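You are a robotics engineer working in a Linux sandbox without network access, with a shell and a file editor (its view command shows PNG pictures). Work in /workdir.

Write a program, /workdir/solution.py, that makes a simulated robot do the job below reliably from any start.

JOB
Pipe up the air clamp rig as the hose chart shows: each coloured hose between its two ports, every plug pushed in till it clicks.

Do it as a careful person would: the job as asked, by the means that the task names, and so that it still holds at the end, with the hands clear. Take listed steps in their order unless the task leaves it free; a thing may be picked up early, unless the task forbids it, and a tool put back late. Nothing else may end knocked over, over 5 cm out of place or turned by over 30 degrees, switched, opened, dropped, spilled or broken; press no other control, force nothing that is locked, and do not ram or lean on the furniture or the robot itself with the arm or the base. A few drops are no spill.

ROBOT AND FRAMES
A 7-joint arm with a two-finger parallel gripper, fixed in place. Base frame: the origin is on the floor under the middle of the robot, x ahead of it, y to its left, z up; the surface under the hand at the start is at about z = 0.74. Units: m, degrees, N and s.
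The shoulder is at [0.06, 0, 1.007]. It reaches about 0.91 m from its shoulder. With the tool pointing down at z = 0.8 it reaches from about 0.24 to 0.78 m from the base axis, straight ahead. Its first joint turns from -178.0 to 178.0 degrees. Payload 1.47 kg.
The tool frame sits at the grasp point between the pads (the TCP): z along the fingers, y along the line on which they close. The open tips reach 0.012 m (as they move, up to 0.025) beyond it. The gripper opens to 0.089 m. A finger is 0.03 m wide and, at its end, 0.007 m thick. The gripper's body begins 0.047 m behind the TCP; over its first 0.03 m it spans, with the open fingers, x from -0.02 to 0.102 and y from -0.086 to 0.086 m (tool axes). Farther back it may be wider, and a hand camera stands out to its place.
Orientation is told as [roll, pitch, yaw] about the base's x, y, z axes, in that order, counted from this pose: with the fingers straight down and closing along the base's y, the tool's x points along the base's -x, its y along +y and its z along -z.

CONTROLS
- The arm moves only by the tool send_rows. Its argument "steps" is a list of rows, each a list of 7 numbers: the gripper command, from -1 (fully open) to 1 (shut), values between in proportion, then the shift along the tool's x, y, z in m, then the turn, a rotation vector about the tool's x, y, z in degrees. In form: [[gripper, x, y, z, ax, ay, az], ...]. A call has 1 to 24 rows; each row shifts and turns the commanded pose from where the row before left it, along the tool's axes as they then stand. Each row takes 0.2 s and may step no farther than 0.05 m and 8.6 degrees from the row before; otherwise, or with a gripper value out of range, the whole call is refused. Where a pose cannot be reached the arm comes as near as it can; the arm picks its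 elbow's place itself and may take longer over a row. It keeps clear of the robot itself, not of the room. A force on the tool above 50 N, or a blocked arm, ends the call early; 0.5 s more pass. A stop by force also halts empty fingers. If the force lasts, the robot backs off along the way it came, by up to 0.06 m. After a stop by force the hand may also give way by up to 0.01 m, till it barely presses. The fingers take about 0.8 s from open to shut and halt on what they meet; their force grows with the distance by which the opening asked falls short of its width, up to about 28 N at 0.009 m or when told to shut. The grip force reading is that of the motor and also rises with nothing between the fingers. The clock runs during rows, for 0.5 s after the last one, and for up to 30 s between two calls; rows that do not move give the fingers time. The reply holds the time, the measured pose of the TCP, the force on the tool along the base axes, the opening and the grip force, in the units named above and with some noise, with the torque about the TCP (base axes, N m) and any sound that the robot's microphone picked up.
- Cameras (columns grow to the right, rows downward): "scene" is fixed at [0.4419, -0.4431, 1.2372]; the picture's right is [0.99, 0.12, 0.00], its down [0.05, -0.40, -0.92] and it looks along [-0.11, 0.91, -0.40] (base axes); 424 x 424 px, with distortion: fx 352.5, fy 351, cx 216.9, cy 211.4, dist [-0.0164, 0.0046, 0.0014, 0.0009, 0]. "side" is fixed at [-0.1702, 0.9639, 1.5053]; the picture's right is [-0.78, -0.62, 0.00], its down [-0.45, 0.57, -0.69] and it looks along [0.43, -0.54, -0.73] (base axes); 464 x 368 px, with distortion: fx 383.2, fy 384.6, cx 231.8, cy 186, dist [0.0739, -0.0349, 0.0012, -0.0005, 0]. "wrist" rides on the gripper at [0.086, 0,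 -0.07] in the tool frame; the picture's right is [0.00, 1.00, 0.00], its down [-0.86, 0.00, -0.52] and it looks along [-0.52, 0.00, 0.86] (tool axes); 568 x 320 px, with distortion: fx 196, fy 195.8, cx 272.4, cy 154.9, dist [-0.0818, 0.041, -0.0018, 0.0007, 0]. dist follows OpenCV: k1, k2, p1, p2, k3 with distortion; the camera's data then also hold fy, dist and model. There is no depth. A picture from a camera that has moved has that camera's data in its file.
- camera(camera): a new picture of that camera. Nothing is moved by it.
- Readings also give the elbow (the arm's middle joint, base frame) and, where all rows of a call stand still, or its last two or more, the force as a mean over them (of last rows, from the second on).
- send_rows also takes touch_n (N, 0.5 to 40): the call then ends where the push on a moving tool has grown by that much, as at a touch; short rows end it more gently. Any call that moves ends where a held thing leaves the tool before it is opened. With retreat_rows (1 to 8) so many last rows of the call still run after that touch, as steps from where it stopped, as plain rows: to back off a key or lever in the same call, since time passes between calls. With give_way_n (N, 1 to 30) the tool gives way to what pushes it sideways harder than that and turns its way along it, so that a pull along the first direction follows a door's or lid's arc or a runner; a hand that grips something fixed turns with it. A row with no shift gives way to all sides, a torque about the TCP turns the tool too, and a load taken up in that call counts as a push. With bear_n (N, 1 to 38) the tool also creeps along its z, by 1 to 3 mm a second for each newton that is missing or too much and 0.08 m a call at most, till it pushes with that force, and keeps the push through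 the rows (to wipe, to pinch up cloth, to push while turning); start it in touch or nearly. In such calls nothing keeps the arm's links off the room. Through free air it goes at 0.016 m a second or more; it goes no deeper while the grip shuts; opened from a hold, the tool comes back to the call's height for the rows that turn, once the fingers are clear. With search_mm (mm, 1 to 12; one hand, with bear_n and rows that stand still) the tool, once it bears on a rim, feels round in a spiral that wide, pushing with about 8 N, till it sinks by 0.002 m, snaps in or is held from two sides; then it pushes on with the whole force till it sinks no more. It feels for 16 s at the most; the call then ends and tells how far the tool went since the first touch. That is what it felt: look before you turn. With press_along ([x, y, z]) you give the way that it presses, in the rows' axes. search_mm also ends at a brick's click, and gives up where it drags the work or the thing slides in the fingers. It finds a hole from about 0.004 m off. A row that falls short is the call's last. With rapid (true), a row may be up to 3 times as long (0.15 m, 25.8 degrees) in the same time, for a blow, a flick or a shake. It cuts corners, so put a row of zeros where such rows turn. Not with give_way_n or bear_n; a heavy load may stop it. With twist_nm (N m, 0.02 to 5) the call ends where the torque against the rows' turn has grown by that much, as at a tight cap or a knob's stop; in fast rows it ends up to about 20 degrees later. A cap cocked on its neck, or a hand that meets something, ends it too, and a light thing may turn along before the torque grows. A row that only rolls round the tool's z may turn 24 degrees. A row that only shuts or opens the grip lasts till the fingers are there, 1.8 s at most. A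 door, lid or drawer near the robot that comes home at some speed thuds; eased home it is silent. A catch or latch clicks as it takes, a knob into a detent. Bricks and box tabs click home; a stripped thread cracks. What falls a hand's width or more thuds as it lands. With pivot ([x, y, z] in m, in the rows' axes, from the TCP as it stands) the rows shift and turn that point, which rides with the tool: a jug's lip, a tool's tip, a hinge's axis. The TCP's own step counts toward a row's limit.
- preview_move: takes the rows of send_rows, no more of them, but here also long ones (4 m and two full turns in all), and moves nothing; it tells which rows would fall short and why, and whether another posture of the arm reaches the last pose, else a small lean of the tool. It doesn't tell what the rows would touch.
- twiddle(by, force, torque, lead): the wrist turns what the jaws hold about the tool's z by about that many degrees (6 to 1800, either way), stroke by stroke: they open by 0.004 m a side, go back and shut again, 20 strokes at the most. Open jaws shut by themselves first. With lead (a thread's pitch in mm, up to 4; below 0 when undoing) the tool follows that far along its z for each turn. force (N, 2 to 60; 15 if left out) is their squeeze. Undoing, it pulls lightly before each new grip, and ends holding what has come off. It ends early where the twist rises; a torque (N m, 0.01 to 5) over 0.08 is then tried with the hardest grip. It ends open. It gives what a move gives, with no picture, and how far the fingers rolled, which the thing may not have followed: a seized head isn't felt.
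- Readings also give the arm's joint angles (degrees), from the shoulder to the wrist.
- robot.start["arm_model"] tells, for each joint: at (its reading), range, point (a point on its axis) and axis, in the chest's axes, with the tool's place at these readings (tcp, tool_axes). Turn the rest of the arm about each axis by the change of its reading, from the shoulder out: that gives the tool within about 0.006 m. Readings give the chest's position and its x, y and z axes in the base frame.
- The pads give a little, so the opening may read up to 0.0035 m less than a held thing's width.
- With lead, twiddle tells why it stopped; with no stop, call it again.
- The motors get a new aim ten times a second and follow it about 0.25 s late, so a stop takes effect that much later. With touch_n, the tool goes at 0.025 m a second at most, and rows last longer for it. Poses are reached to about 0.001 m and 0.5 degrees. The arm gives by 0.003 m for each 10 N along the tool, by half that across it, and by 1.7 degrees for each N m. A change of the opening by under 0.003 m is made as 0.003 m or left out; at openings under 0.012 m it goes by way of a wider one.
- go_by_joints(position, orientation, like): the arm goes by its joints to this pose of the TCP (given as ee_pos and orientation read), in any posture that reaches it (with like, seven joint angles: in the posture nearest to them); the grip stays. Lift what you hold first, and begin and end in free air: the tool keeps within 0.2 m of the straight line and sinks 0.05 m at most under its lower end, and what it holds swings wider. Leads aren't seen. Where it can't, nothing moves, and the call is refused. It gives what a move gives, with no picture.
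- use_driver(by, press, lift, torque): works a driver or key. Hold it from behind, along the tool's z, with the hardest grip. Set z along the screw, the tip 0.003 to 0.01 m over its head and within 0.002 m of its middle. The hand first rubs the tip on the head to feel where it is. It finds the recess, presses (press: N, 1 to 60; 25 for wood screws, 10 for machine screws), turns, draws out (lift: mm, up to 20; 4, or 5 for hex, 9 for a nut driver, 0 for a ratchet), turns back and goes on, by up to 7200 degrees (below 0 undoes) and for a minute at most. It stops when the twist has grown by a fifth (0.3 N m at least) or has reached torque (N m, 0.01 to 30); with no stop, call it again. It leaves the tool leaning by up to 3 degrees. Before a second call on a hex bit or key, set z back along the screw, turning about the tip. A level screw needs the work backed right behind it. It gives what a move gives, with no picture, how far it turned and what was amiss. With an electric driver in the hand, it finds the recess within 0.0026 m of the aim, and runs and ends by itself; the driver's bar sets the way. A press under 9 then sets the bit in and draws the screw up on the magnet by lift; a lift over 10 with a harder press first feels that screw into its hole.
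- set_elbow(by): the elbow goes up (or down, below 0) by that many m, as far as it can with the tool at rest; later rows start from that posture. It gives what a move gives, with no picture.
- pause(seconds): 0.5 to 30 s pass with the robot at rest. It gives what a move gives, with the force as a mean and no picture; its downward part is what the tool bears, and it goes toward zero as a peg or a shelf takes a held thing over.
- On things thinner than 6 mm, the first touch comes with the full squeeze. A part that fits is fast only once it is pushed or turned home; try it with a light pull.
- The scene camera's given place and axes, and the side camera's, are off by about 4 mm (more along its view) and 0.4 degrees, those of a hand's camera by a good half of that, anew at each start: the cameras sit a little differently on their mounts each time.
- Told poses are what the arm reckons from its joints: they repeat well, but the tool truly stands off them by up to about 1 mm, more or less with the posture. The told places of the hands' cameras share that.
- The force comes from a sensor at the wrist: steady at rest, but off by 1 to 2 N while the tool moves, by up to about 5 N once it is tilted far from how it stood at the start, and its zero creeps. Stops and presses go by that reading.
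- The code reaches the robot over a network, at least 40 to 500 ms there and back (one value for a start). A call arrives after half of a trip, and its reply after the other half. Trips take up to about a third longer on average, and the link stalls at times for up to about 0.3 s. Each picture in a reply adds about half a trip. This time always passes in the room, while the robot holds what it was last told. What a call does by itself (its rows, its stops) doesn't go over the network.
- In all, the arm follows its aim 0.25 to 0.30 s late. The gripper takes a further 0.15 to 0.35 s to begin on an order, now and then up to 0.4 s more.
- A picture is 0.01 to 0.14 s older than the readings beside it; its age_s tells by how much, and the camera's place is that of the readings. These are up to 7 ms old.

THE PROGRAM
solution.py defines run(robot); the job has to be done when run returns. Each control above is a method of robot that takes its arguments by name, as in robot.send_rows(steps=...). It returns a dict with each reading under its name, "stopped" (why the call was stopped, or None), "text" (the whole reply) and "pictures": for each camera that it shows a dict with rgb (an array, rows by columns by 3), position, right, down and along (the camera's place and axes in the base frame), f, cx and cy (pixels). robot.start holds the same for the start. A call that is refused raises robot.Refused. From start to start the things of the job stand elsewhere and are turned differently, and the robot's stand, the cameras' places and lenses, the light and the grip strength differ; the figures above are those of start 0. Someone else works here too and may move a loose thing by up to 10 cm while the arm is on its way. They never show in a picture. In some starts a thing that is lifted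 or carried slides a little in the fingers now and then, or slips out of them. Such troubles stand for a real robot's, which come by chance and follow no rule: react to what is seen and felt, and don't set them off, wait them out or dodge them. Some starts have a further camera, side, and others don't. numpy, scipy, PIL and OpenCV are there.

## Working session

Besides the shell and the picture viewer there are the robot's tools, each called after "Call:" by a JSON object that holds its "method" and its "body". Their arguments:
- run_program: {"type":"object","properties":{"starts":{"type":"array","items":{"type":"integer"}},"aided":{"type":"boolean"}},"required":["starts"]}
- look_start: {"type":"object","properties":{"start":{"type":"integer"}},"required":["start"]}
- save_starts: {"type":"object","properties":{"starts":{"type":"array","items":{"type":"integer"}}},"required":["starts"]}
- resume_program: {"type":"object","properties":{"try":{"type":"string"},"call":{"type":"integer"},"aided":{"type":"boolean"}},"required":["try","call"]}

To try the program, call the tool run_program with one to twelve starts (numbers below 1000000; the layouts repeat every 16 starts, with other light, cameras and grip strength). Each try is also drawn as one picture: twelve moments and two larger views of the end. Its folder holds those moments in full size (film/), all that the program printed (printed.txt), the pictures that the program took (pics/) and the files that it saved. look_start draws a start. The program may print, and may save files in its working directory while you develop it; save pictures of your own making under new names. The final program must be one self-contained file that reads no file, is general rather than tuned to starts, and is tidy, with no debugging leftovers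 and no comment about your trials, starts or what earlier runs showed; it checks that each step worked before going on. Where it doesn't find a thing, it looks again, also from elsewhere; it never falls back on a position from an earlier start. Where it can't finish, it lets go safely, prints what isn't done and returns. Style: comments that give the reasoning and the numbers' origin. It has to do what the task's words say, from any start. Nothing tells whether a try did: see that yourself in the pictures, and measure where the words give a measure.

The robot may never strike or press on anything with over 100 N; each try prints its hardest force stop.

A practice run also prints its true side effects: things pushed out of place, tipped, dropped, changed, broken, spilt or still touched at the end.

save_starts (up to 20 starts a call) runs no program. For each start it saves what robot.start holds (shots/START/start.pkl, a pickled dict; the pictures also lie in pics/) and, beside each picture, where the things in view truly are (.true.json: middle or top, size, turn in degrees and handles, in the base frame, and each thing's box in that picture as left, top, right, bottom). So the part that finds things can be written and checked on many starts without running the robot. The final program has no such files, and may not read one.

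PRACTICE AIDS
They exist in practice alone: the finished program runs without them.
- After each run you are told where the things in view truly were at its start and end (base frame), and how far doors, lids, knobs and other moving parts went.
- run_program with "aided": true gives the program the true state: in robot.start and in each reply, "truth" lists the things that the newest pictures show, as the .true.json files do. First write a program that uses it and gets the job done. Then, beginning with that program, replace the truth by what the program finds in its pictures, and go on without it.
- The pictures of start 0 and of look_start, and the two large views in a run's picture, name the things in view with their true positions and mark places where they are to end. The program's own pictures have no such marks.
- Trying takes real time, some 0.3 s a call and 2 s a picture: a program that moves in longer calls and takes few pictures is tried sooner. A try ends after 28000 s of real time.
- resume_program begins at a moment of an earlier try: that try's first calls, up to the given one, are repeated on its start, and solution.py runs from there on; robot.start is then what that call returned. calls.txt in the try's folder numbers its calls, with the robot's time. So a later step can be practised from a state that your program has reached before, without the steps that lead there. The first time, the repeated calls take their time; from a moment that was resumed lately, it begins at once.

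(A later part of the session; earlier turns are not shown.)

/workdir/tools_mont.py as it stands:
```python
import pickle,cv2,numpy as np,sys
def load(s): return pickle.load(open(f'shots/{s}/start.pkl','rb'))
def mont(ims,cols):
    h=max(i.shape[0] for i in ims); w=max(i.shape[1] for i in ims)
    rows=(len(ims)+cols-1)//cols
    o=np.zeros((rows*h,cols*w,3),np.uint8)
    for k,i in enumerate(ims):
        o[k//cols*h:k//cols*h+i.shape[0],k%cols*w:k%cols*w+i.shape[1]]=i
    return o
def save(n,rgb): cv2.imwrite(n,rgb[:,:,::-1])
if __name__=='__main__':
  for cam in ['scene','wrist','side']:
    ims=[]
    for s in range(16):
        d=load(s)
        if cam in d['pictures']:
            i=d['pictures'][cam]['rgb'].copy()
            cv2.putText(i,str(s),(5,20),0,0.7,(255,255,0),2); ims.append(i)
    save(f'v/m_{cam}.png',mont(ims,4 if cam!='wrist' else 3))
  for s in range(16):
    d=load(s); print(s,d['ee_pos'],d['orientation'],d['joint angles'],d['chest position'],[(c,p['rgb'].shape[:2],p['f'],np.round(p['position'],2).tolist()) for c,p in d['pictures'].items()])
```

View /workdir/v/a.png

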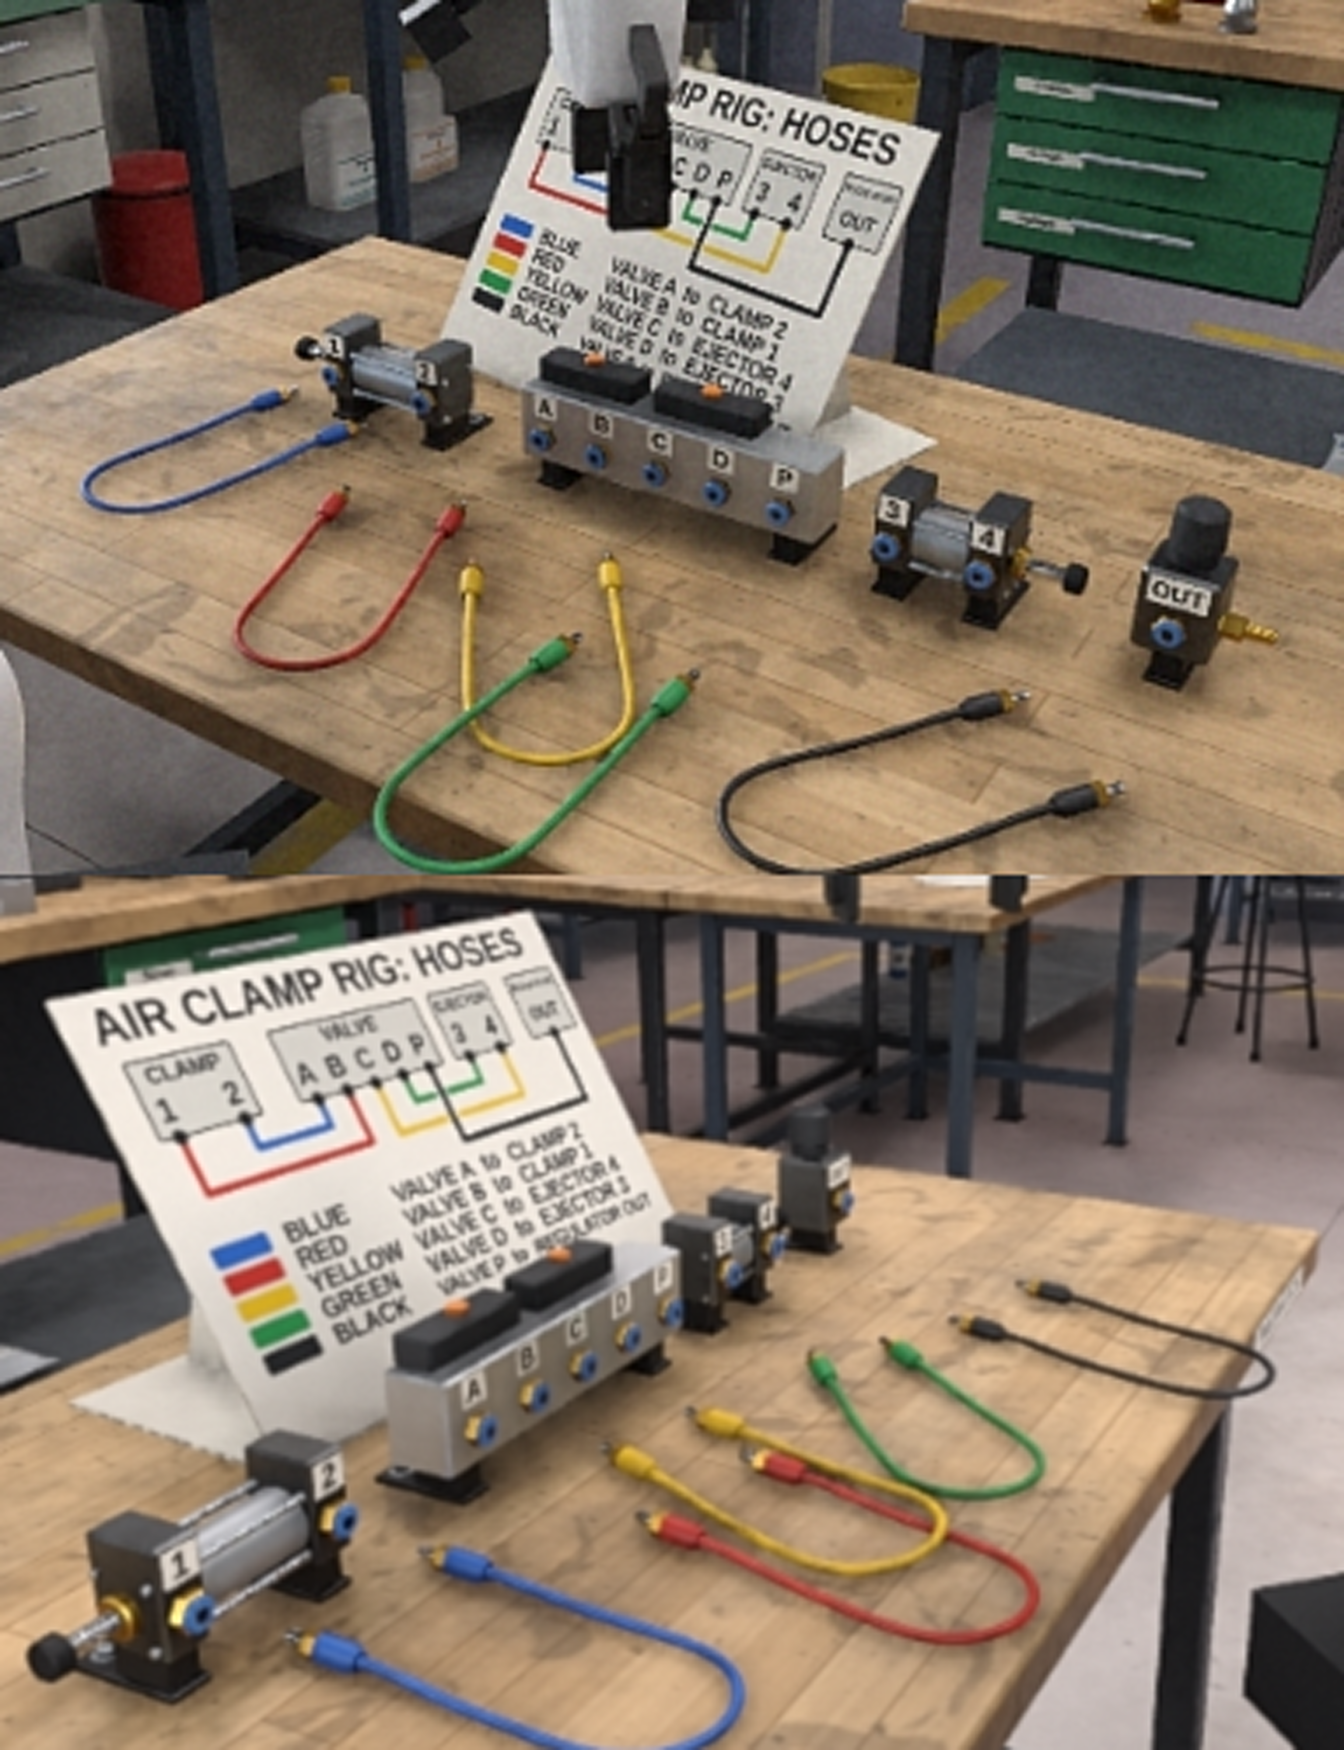

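```bash
cd /workdir; cat > lib0.py <<'E'
import numpy as np, cv2
from scipy.spatial.transform import Rotation as Rot
class Cam:
    def __init__(s,p):
        s.rgb=p.get('rgb'); s.pos=np.array(p['position'],float)
        R=np.array([p['right'],p['down'],p['along']],float)
        u,_,vt=np.linalg.svd(R); s.R=u@vt
        s.f=p['f']; s.fy=p.get('fy',p['f']); s.cx=p['cx']; s.cy=p['cy']; s.d=np.array(p.get('dist',[0]*5),float)
    def proj(s,P):
        q=(np.asarray(P,float)-s.pos)@s.R.T
        z=np.maximum(q[...,2],1e-4); x=q[...,0]/z; y=q[...,1]/z
        r2=np.minimum(x*x+y*y,4); k1,k2,p1,p2,k3=s.d
        g=1+r2*(k1+r2*(k2+r2*k3))
        xd=x*g+2*p1*x*y+p2*(r2+2*x*x); yd=y*g+p1*(r2+2*y*y)+2*p2*x*y
        return np.stack([s.f*xd+s.cx,s.fy*yd+s.cy],-1)
    def ray(s,uv):
        uv=np.asarray(uv,float); xd=(uv[...,0]-s.cx)/s.f; yd=(uv[...,1]-s.cy)/s.fy
        x,y=xd.copy(),yd.copy(); k1,k2,p1,p2,k3=s.d
        for _ in range(25):
            r2=x*x+y*y; g=1+r2*(k1+r2*(k2+r2*k3))
            x=.5*x+.5*(xd-2*p1*x*y-p2*(r2+2*x*x))/g; y=.5*y+.5*(yd-p1*(r2+2*y*y)-2*p2*x*y)/g
        d=np.stack([x,y,np.ones_like(x)],-1)@s.R
        return d/np.linalg.norm(d,axis=-1,keepdims=True)
    def onz(s,uv,z):
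        d=s.ray(uv); return s.pos+d*((z-s.pos[2])/d[...,2])[...,None]
    def ortho(s,z,x0,x1,y0,y1,res):
        xs=np.arange(x0,x1,res); ys=np.arange(y1,y0,-res)
        X,Y=np.meshgrid(xs,ys); uv=s.proj(np.stack([X,Y,np.full_like(X,z)],-1)).astype(np.float32)
        return cv2.remap(s.rgb,uv[...,0],uv[...,1],cv2.INTER_CUBIC)
def tri(cams,uvs):
    A=np.zeros((3,3));b=np.zeros(3)
    for c,uv in zip(cams,uvs):
        d=c.ray(np.array(uv,float)); M=np.eye(3)-np.outer(d,d); A+=M; b+=M@c.pos
    return np.linalg.solve(A,b)
E
python3 -c "
from tools_mont import *
from lib0 import *
ims=[]
for s in range(16):
    d=load(s); c=Cam(d['pictures']['side']); o=c.ortho(0.785,-0.15,0.9,-0.05,1.0,0.0025)
    for g in np.arange(0,1,0.2):
        cv2.line(o,(int((g+.15)/.0025),0),(int((g+.15)/.0025),420),(255,255,255),1)
        cv2.line(o,(0,int((1-g)/.0025)),(420,int((1-g)/.0025)),(255,255,255),1)
    cv2.putText(o,str(s),(5,20),0,0.7,(255,255,0),2)
    ims.append(o)
save('v/a.png',mont(ims,4))
"; grep -h -o '{"name": "hose chart[^}]*}' shots/*/pics/*.true.json
```

```text
{"name": "hose chart", "centre": [0.529, 0.691, 0.873], "size": [0.42, 0.193, 0.265], "yaw": -43.0, "tilt": 0, "foot_top_z": [0.74, 1.005], "box": [-1, 89, 156, 258]}
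{"name": "hose chart", "centre": [0.529, 0.691, 0.873], "size": [0.42, 0.193, 0.265], "yaw": -43.0, "tilt": 0, "foot_top_z": [0.74, 1.005], "box": [241, 34, 381, 205]}
{"name": "hose chart", "centre": [0.529, 0.691, 0.873], "size": [0.42, 0.193, 0.265], "yaw": -43.0, "tilt": 0, "foot_top_z": [0.74, 1.005], "box": [290, 62, 771, 374]}
```

View /workdir/v/a.png

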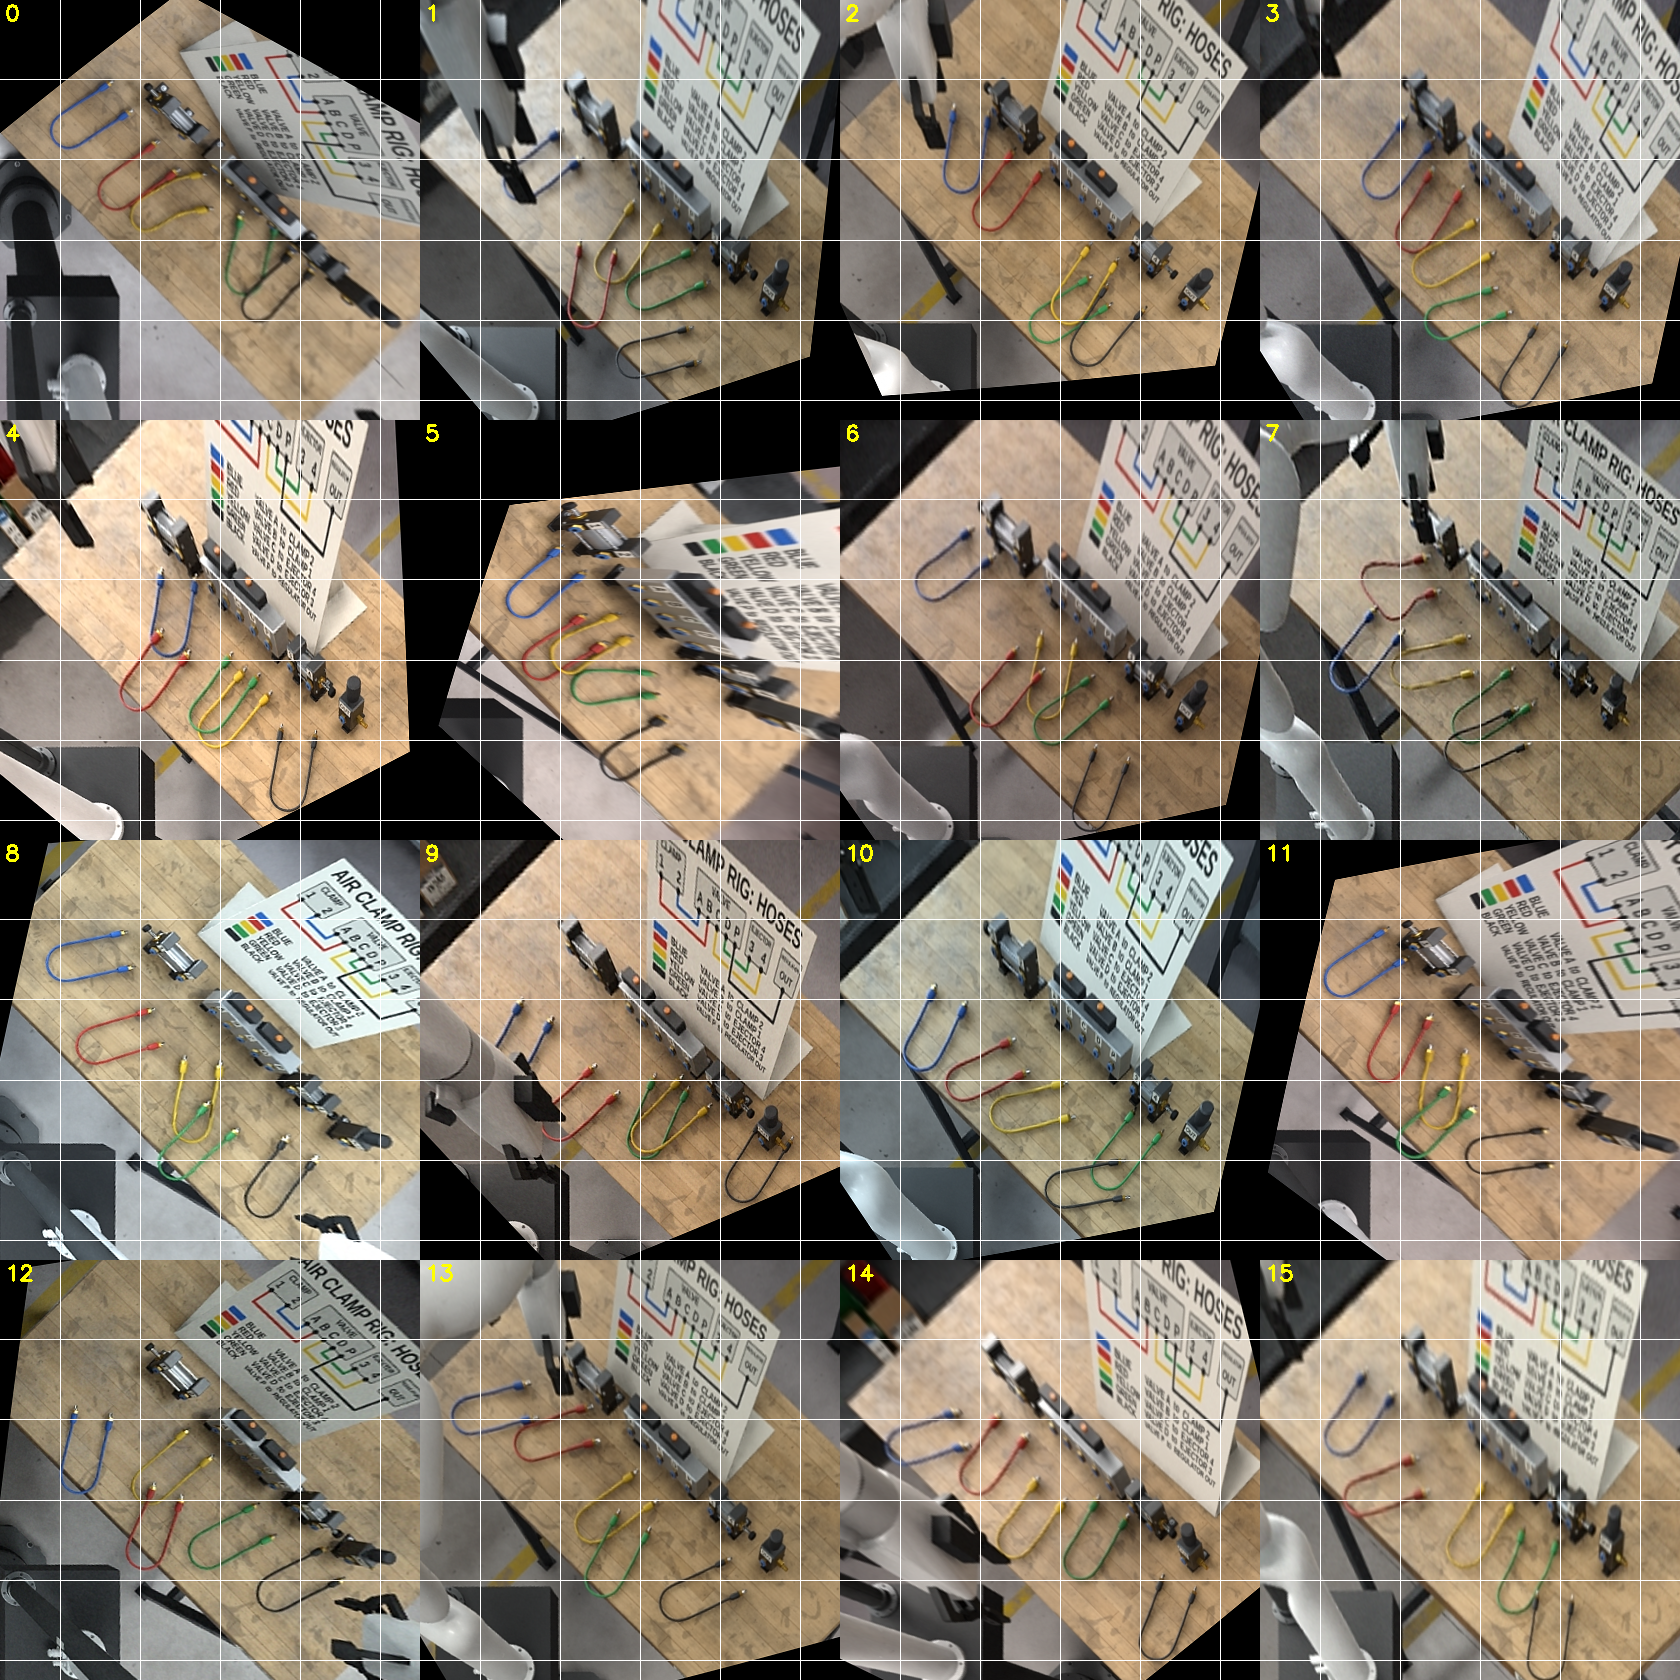

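```bash
cd /workdir; cat > solution.py <<'E'
import numpy as np, pickle, time
from scipy.spatial.transform import Rotation as Rot
R0=np.diag([-1.,1,-1])
def rot(o): return Rot.from_euler('xyz',o,degrees=True).as_matrix()@R0
def run(robot):
    st={'r':robot.start}
    def rows(p,o,g=-1):
        r=st['r']; p0=np.array(r['ee_pos']); Ra=rot(r['orientation']); Rb=rot(o)
        rv=Rot.from_matrix(Ra.T@Rb).as_rotvec(degrees=True); d=np.array(p)-p0
        n=max(1,int(np.ceil(max(np.linalg.norm(d)/0.04,np.linalg.norm(rv)/8))))
        out=[];R=Ra
        for i in range(n):
            out.append([g,*(R.T@d/n),*(rv/n)]); R=R@Rot.from_rotvec(rv/n,degrees=True).as_matrix()
        return [[float(x) for x in o] for o in out]
    def go(p,o,g=-1):
        t=time.time()
        r=robot.send_rows(steps=rows(p,o,g)); st['r']=r
        print('GO',p,o,list(r['pictures']),time.time()-t); print(r['text']); print([k for k in r])
        return r
    def pic(c='wrist'):
        t=time.time(); r=robot.camera(camera=c); print('pic',time.time()-t,r['text'],list(r.keys()))
    go([0.35,0.40,0.98],[0,0,45]); pic()
    go([0.37,0.42,0.87],[0,0,45]); pic()
    go([0.41,0.47,0.83],[0,0,45]); pic()
    go([0.41,0.47,0.83],[0,0,45],0.6); pic()
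    go([0.24,0.63,0.86],[0,0,45]); pic()
    go([0.20,0.68,0.83],[0,0,45]); pic()
    go([0.45,0.40,0.86],[0,0,45]); pic()
    go([0.55,0.34,0.84],[0,0,45]); pic()
    print(robot.preview_move(steps=rows([0.68,0.22,0.84],[0,0,45])))
    go([0.65,0.2,0.84],[0,0,45]); pic()
    go([0.5,0.2,0.86],[0,0,45]); pic()
    print(robot.preview_move(steps=rows([0.5,0.2,0.86],[0,0,85])))
    go([0.5,0.2,0.86],[0,0,85]); pic()
E
```

```text
(no output)
```

Call:
{"method": "run_program", "body": {"starts": [0]}}

```text
start 0: the program ran to its end; ended at 22 s after 24 calls; force stops 0; side effects: none; picture: runs/002_start0/film.png
truly, at the start (base frame, m): blue air hose middle [0.053, 0.676, 0.744]; blue hose plug middle [0.126, 0.78, 0.747], turned -56.0 degrees; blue hose plug middle [0.177, 0.704, 0.747], turned -56.0 degrees; red air hose middle [0.179, 0.514, 0.744]; red hose plug middle [0.247, 0.621, 0.747], turned -54.0 degrees; red hose plug middle [0.302, 0.547, 0.747], turned -54.0 degrees; yellow air hose middle [0.266, 0.458, 0.744]; yellow hose plug middle [0.367, 0.544, 0.747], turned -80.0 degrees; yellow hose plug middle [0.383, 0.453, 0.747], turned -80.0 degrees; green air hose middle [0.498, 0.302, 0.744]; green hose plug middle [0.478, 0.428, 0.747], turned -12.0 degrees; green hose plug middle [0.569, 0.408, 0.747], turned -11.0 degrees; black air hose middle [0.552, 0.223, 0.746]; black hose plug middle [0.604, 0.332, 0.748], turned -47.0 degrees; black hose plug middle [0.661, 0.288, 0.747], turned -40.0 degrees
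truly, at the end (base frame, m): blue air hose middle [0.053, 0.676, 0.744]; blue hose plug middle [0.126, 0.78, 0.747], turned -56.0 degrees; blue hose plug middle [0.177, 0.704, 0.747], turned -56.0 degrees; red air hose middle [0.179, 0.514, 0.744]; red hose plug middle [0.247, 0.621, 0.747], turned -54.0 degrees; red hose plug middle [0.302, 0.547, 0.747], turned -54.0 degrees; yellow air hose middle [0.266, 0.458, 0.744]; yellow hose plug middle [0.367, 0.544, 0.747], turned -80.0 degrees; yellow hose plug middle [0.383, 0.453, 0.747], turned -80.0 degrees; green air hose middle [0.498, 0.302, 0.744]; green hose plug middle [0.478, 0.428, 0.747], turned -12.0 degrees; green hose plug middle [0.569, 0.408, 0.747], turned -11.0 degrees; black air hose middle [0.552, 0.223, 0.746]; black hose plug middle [0.604, 0.332, 0.748], turned -47.0 degrees; black hose plug middle [0.661, 0.288, 0.747], turned -40.0 degrees
0001, 1.007]
chest axes: [[1.0, 0.0, 0.0], [0.0, 1.0, 0.0], [0.0, 0.0, 1.0]]
['stopped', 'text', 'time', 'ee_pos', 'orientation', 'wrist_force', 'wrist_torque', 'finger_gap', 'grip_force', 'joint angles', 'elbow', "joints allow a turn about the tool's z of", 'chest position', 'chest axes', 'pictures']
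pic 0.44486188888549805 taken ['stopped', 'text', 'taken', 'pictures']
GO [0.5, 0.2, 0.86] [0, 0, 45] [] 0.9688506126403809
time: 20.0
ee_pos: [0.5001, 0.1989, 0.8598]
orientation: [-0.1, -0.2, 45.1]
wrist_force: [0.2, 0.2, -0.3]
wrist_torque: [-0.03, 0.04, 0.0]
finger_gap: 0.0887
grip_force: 0.1
joint angles: [-48.4, 56.1, 88.0, 118.3, -60.3, 73.0, -160.3]
elbow: [0.2609, -0.1477, 1.1689]
joints allow a turn about the tool's z of: [360.0, -20.0]
chest position: [0.0001, -0.0001, 1.007]
chest axes: [[1.0, 0.0, 0.0], [0.0, 1.0, 0.0], [0.0, 0.0, 1.0]]
['stopped', 'text', 'time', 'ee_pos', 'orientation', 'wrist_force', 'wrist_torque', 'finger_gap', 'grip_force', 'joint angles', 'elbow', "joints allow a turn about the tool's z of", 'chest position', 'chest axes', 'pictures']
pic 0.5054044723510742 taken ['stopped', 'text', 'taken', 'pictures']
{'stopped': None, 'text': 'would fall short: row 4, 5 (row 4: joint 7 at its end (1 is at the shoulder); short by 0.0 m and 7.0 degrees; another posture of the arm reaches the last pose)', 'would fall short': 'row 4, 5 (row 4: joint 7 at its end (1 is at the shoulder); short by 0.0 m and 7.0 degrees; another posture of the arm reaches the last pose)', 'pictures': {}}
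GO [0.5, 0.2, 0.86] [0, 0, 85] [] 0.7436997890472412
time: 21.7
ee_pos: [0.5005, 0.1992, 0.8597]
orientation: [0.0, -0.1, 68.6]
wrist_force: [0.4, 0.0, -0.1]
wrist_torque: [0.02, 0.07, 0.0]
finger_gap: 0.0887
grip_force: 0.0
joint angles: [-40.9, 100.1, 110.6, 115.9, -90.3, 112.8, -175.5]
elbow: [0.3129, -0.1541, 0.9741]
out of reach, approached as far as the arm can: row 4 (row 4: joint 7 at its end (1 is at the shoulder); short by 0.0 m and 7.0 degrees)
joints allow a turn about the tool's z of: [350.0, 0.0]
chest position: [0.0001, -0.0001, 1.007]
chest axes: [[1.0, -0.0001, 0.0], [0.0001, 1.0, 0.0], [0.0, 0.0, 1.0]]
['stopped', 'text', 'time', 'ee_pos', 'orientation', 'wrist_force', 'wrist_torque', 'finger_gap', 'grip_force', 'joint angles', 'elbow', 'out of reach, approached as far as the arm can', "joints allow a turn about the tool's z of", 'chest position', 'chest axes', 'pictures']
pic 0.36992812156677246 taken ['stopped', 'text', 'taken', 'pictures']
```

```bash
cd /workdir; ls runs/002_start0 runs/002_start0/*/; grep -E "^GO|joint angles|ee_pos|orient|reach|short|gap|allow" runs/002_start0/printed.txt | grep -v "^\['st" | cut -c1-220; cat runs/002_start0/calls.txt | cut -c1-150 | head; python3 -c "
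from tools_mont import *
import glob
fs=sorted(glob.glob('runs/002_start0/pics/*wrist.png')); print(fs)
save('v/a.png',mont([cv2.imread(f)[:,:,::-1] for f in fs],3))"
```

```text
runs/002_start0:
calls.txt
film
film.png
pics
printed.txt
solution.py

runs/002_start0/film/:
00_0s.png
01_0s.png
02_6s.png
03_6s.png
04_6s.png
05_14s.png
06_14s.png
07_20s.png
08_20s.png
09_20s.png
10_22s.png
11_22s.png

runs/002_start0/pics/:
000_scene.json
000_scene.png
000_side.json
000_side.png
000_wrist.json
000_wrist.png
002_wrist.json
002_wrist.png
004_wrist.json
004_wrist.png
006_wrist.json
006_wrist.png
009_wrist.json
009_wrist.png
011_wrist.json
011_wrist.png
013_wrist.json
013_wrist.png
016_wrist.json
016_wrist.png
018_wrist.json
018_wrist.png
021_wrist.json
021_wrist.png
024_wrist.json
024_wrist.png
027_wrist.json
027_wrist.png
GO [0.35, 0.4, 0.98] [0, 0, 45] [] 0.9952385425567627
ee_pos: [0.3494, 0.4, 0.9805]
orientation: [0.0, 0.1, 44.9]
finger_gap: 0.0887
joint angles: [46.1, 4.2, 8.2, 109.7, -0.6, 66.2, -170.3]
joints allow a turn about the tool's z of: [340.0, 0.0]
GO [0.37, 0.42, 0.87] [0, 0, 45] [] 0.6389768123626709
ee_pos: [0.3704, 0.4206, 0.8701]
orientation: [0.1, -0.1, 45.3]
finger_gap: 0.0887
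joint angles: [45.4, 16.4, 8.6, 113.1, -3.0, 50.6, -169.6]
joints allow a turn about the tool's z of: [360.0, -10.0]
GO [0.41, 0.47, 0.83] [0, 0, 45] [] 0.653376579284668
ee_pos: [0.4101, 0.4688, 0.8294]
orientation: [-0.3, 0.1, 44.7]
finger_gap: 0.0887
joint angles: [46.5, 31.0, 8.1, 98.3, -5.7, 51.3, -167.8]
joints allow a turn about the tool's z of: [360.0, -30.0]
GO [0.41, 0.47, 0.83] [0, 0, 45] [] 0.6648972034454346
ee_pos: [0.4105, 0.4702, 0.8304]
orientation: [0.2, -0.3, 45.1]
finger_gap: 0.0177
joint angles: [47.8, 30.8, 6.4, 98.5, -4.1, 50.7, -169.1]
joints allow a turn about the tool's z of: [360.0, -30.0]
GO [0.24, 0.63, 0.86] [0, 0, 45] [] 1.2446959018707275
ee_pos: [0.2409, 0.6302, 0.8598]
orientation: [0.1, 0.1, 45.1]
finger_gap: 0.0887
joint angles: [67.7, 43.2, 9.3, 72.9, -7.0, 64.4, -147.5]
joints allow a turn about the tool's z of: [350.0, -30.0]
GO [0.2, 0.68, 0.83] [0, 0, 45] [] 0.8743810653686523
ee_pos: [0.1997, 0.68, 0.8301]
orientation: [0.1, 0.1, 45.1]
finger_gap: 0.0887
joint angles: [73.4, 55.9, 9.6, 55.8, -8.4, 68.9, -143.2]
joints allow a turn about the tool's z of: [340.0, -40.0]
GO [0.45, 0.4, 0.86] [0, 0, 45] [] 1.2718305587768555
ee_pos: [0.4497, 0.3994, 0.8614]
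orientation: [0.0, 0.2, 44.7]
finger_gap: 0.0887
joint angles: [36.9, 23.6, 10.0, 104.2, -5.0, 52.9, -175.7]
joints allow a turn about the tool's z of: [360.0, 0.0]
GO [0.55, 0.34, 0.84] [0, 0, 45] [] 0.6099238395690918
ee_pos: [0.5505, 0.3401, 0.8413]
orientation: [-0.2, -0.2, 44.8]
finger_gap: 0.0887
joint angles: [6.9, 36.8, 34.7, 94.0, -24.3, 56.7, -175.1]
joints allow a turn about the tool's z of: [360.0, -10.0]
{'stopped': None, 'text': 'every row is in reach', 'every row is in reach': '', 'pictures': {}}
GO [0.65, 0.2, 0.84] [0, 0, 45] [] 1.008347511291504
ee_pos: [0.6485, 0.2017, 0.839]
orientation: [0.1, 0.1, 45.1]
finger_gap: 0.0887
joint angles: [-26.2, 65.4, 74.2, 82.2, -62.9, 79.2, -175.2]
joints allow a turn about the tool's z of: [360.0, 0.0]
GO [0.5, 0.2, 0.86] [0, 0, 45] [] 0.9688506126403809
ee_pos: [0.5001, 0.1989, 0.8598]
orientation: [-0.1, -0.2, 45.1]
finger_gap: 0.0887
joint angles: [-48.4, 56.1, 88.0, 118.3, -60.3, 73.0, -160.3]
joints allow a turn about the tool's z of: [360.0, -20.0]
{'stopped': None, 'text': 'would fall short: row 4, 5 (row 4: joint 7 at its end (1 is at the shoulder); short by 0.0 m and 7.0 degrees; another posture of the arm reaches the last pose)', 'would fall short': 'row 4, 5 (
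GO [0.5, 0.2, 0.86] [0, 0, 85] [] 0.7436997890472412
ee_pos: [0.5005, 0.1992, 0.8597]
orientation: [0.0, -0.1, 68.6]
finger_gap: 0.0887
joint angles: [-40.9, 100.1, 110.6, 115.9, -90.3, 112.8, -175.5]
out of reach, approached as far as the arm can: row 4 (row 4: joint 7 at its end (1 is at the shoulder); short by 0.0 m and 7.0 degrees)
joints allow a turn about the tool's z of: [350.0, 0.0]
1 1.8 s send_rows
2 1.9 s camera
3 3.1 s send_rows
4 3.2 s camera
5 4.4 s send_rows
6 4.5 s camera
7 5.9 s send_rows
8 6.0 s camera
9 8.6 s send_rows
10 8.7 s camera
['runs/002_start0/pics/000_wrist.png', 'runs/002_start0/pics/002_wrist.png', 'runs/002_start0/pics/004_wrist.png', 'runs/002_start0/pics/006_wrist.png', 'runs/002_start0/pics/009_wrist.png', 'runs/002_start0/pics/011_wrist.png', 'runs/002_start0/pics/013_wrist.png', 'runs/002_start0/pics/016_wrist.png', 'runs/002_start0/pics/018_wrist.png', 'runs/002_start0/pics/021_wrist.png', 'runs/002_start0/pics/024_wrist.png', 'runs/002_start0/pics/027_wrist.png']
```

View /workdir/v/a.png

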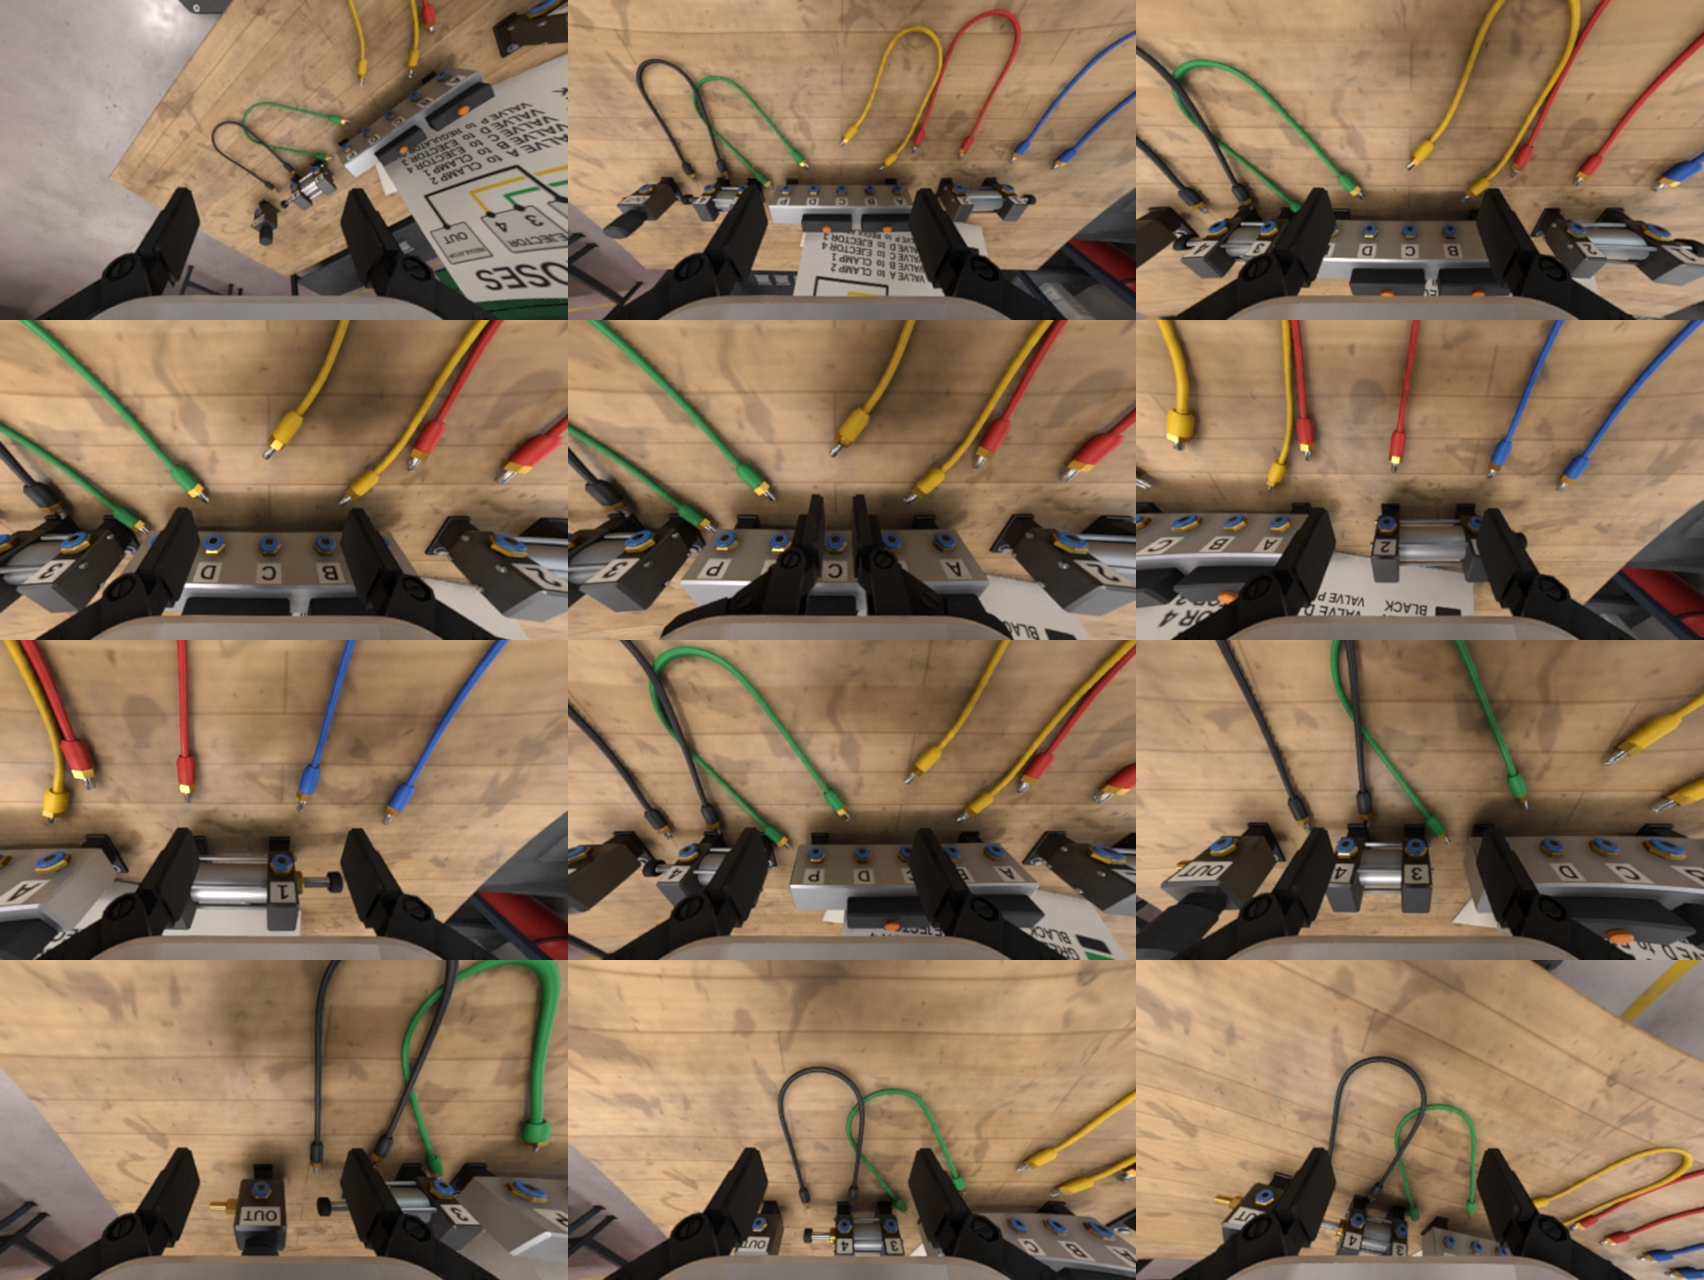

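```bash
cd /workdir; cat >> lib0.py <<'E'
import json,glob
def loadpic(f):
    p=json.load(open(f.replace('.png','.json'))); p['rgb']=np.ascontiguousarray(cv2.imread(f)[:,:,::-1]); return p
E
python3 -c "
from tools_mont import *
from lib0 import *
R='runs/002_start0/pics/'
a=loadpic(R+'006_wrist.png')['rgb'][70:320,150:440]
b=loadpic(R+'013_wrist.png')['rgb'][70:320,150:440]
c=loadpic(R+'018_wrist.png')['rgb'][70:320,150:440]
d=loadpic(R+'021_wrist.png')['rgb'][70:320,150:440]
save('v/a.png',cv2.resize(mont([a,b,c,d],2),None,fx=3.3,fy=3.3,interpolation=cv2.INTER_CUBIC))
for f in sorted(glob.glob(R+'*wrist.png')):
    p=loadpic(f); c=Cam(p); im=p['rgb'].astype(float)
    m=((im[...,2]-im[...,0])>0.3*im[...,2]+5).astype(np.uint8)
    n,l,st,ce=cv2.connectedComponentsWithStats(m)
    print(f[-13:],[(np.round(ce[i],1).tolist(),int(st[i,4]),np.round(c.onz(ce[i],0.785),3)[:2].tolist()) for i in range(1,n) if 15<st[i,4]<400])
"
```

```text
000_wrist.png [([540.9, 6.2], 108, [0.3, 0.655]), ([441.6, 75.2], 38, [0.381, 0.573]), ([414.8, 95.3], 22, [0.415, 0.54]), ([314.5, 167.9], 21, [0.572, 0.376])]
002_wrist.png [([217.8, 188.5], 23, [0.52, 0.433]), ([245.4, 188.6], 28, [0.485, 0.468]), ([391.0, 188.5], 21, [0.3, 0.655]), ([439.9, 187.8], 16, [0.235, 0.721]), ([273.0, 189.1], 22, [0.451, 0.503])]
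004_wrist.png [([81.4, 226.5], 88, [0.619, 0.332]), ([132.1, 226.6], 89, [0.574, 0.377]), ([440.6, 228.3], 79, [0.302, 0.652]), ([233.2, 230.0], 62, [0.486, 0.468]), ([521.4, 230.5], 91, [0.236, 0.719]), ([273.7, 231.0], 57, [0.452, 0.504]), ([313.6, 231.6], 47, [0.418, 0.54])]
006_wrist.png [([74.5, 219.2], 204, [0.574, 0.378]), ([3.8, 218.3], 62, [0.608, 0.338]), ([213.1, 222.5], 142, [0.486, 0.469]), ([509.6, 223.8], 207, [0.301, 0.656]), ([324.9, 225.1], 113, [0.418, 0.541]), ([151.7, 222.3], 21, [0.527, 0.43]), ([268.5, 225.3], 119, [0.453, 0.506])]
009_wrist.png [([71.3, 217.2], 219, [0.573, 0.378]), ([157.5, 220.2], 126, [0.521, 0.435]), ([211.3, 220.7], 136, [0.486, 0.47]), ([503.3, 220.8], 190, [0.302, 0.656]), ([322.1, 221.9], 121, [0.417, 0.54]), ([377.0, 221.5], 117, [0.382, 0.576]), ([266.7, 223.2], 102, [0.453, 0.506])]
011_wrist.png [([47.9, 201.0], 128, [0.449, 0.506]), ([97.2, 201.1], 89, [0.414, 0.541]), ([2.0, 198.2], 27, [0.471, 0.476]), ([143.1, 202.0], 75, [0.38, 0.577]), ([251.0, 203.8], 89, [0.299, 0.658]), ([338.0, 202.9], 58, [0.235, 0.72])]
013_wrist.png [([50.4, 220.4], 165, [0.379, 0.577]), ([281.2, 222.7], 145, [0.232, 0.724])]
016_wrist.png [([120.3, 211.0], 79, [0.622, 0.333]), ([7.9, 211.6], 74, [0.701, 0.251]), ([383.1, 212.4], 65, [0.418, 0.539]), ([426.8, 211.7], 80, [0.383, 0.575]), ([540.3, 212.9], 151, [0.302, 0.656]), ([247.6, 213.5], 74, [0.523, 0.434]), ([335.9, 212.8], 36, [0.455, 0.502]), ([293.5, 214.9], 57, [0.489, 0.471])]
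018_wrist.png [([86.5, 204.3], 111, [0.705, 0.248]), ([210.2, 205.9], 120, [0.622, 0.331]), ([279.2, 205.7], 154, [0.577, 0.375]), ([416.3, 206.2], 110, [0.489, 0.467]), ([469.3, 206.0], 127, [0.454, 0.502]), ([530.3, 207.0], 196, [0.418, 0.537])]
021_wrist.png [([442.9, 227.7], 142, [0.58, 0.377]), ([528.5, 229.9], 180, [0.525, 0.432]), ([261.0, 230.6], 77, [0.71, 0.248])]
024_wrist.png [([190.2, 263.0], 63, [0.705, 0.245]), ([276.0, 264.6], 64, [0.622, 0.328]), ([322.2, 264.9], 58, [0.578, 0.374]), ([449.3, 264.7], 81, [0.454, 0.501]), ([487.9, 266.1], 96, [0.419, 0.535]), ([532.4, 269.9], 114, [0.384, 0.57])]
027_wrist.png [([128.4, 235.3], 100, [0.705, 0.242]), ([221.8, 258.9], 74, [0.622, 0.325]), ([264.5, 270.6], 44, [0.581, 0.372]), ([313.4, 281.0], 46, [0.525, 0.427]), ([340.6, 286.9], 46, [0.491, 0.462]), ([537.1, 292.4], 310, [0.23, 0.559]), ([365.3, 291.4], 28, [0.457, 0.493]), ([555.4, 312.7], 210, [0.201, 0.626])]
```

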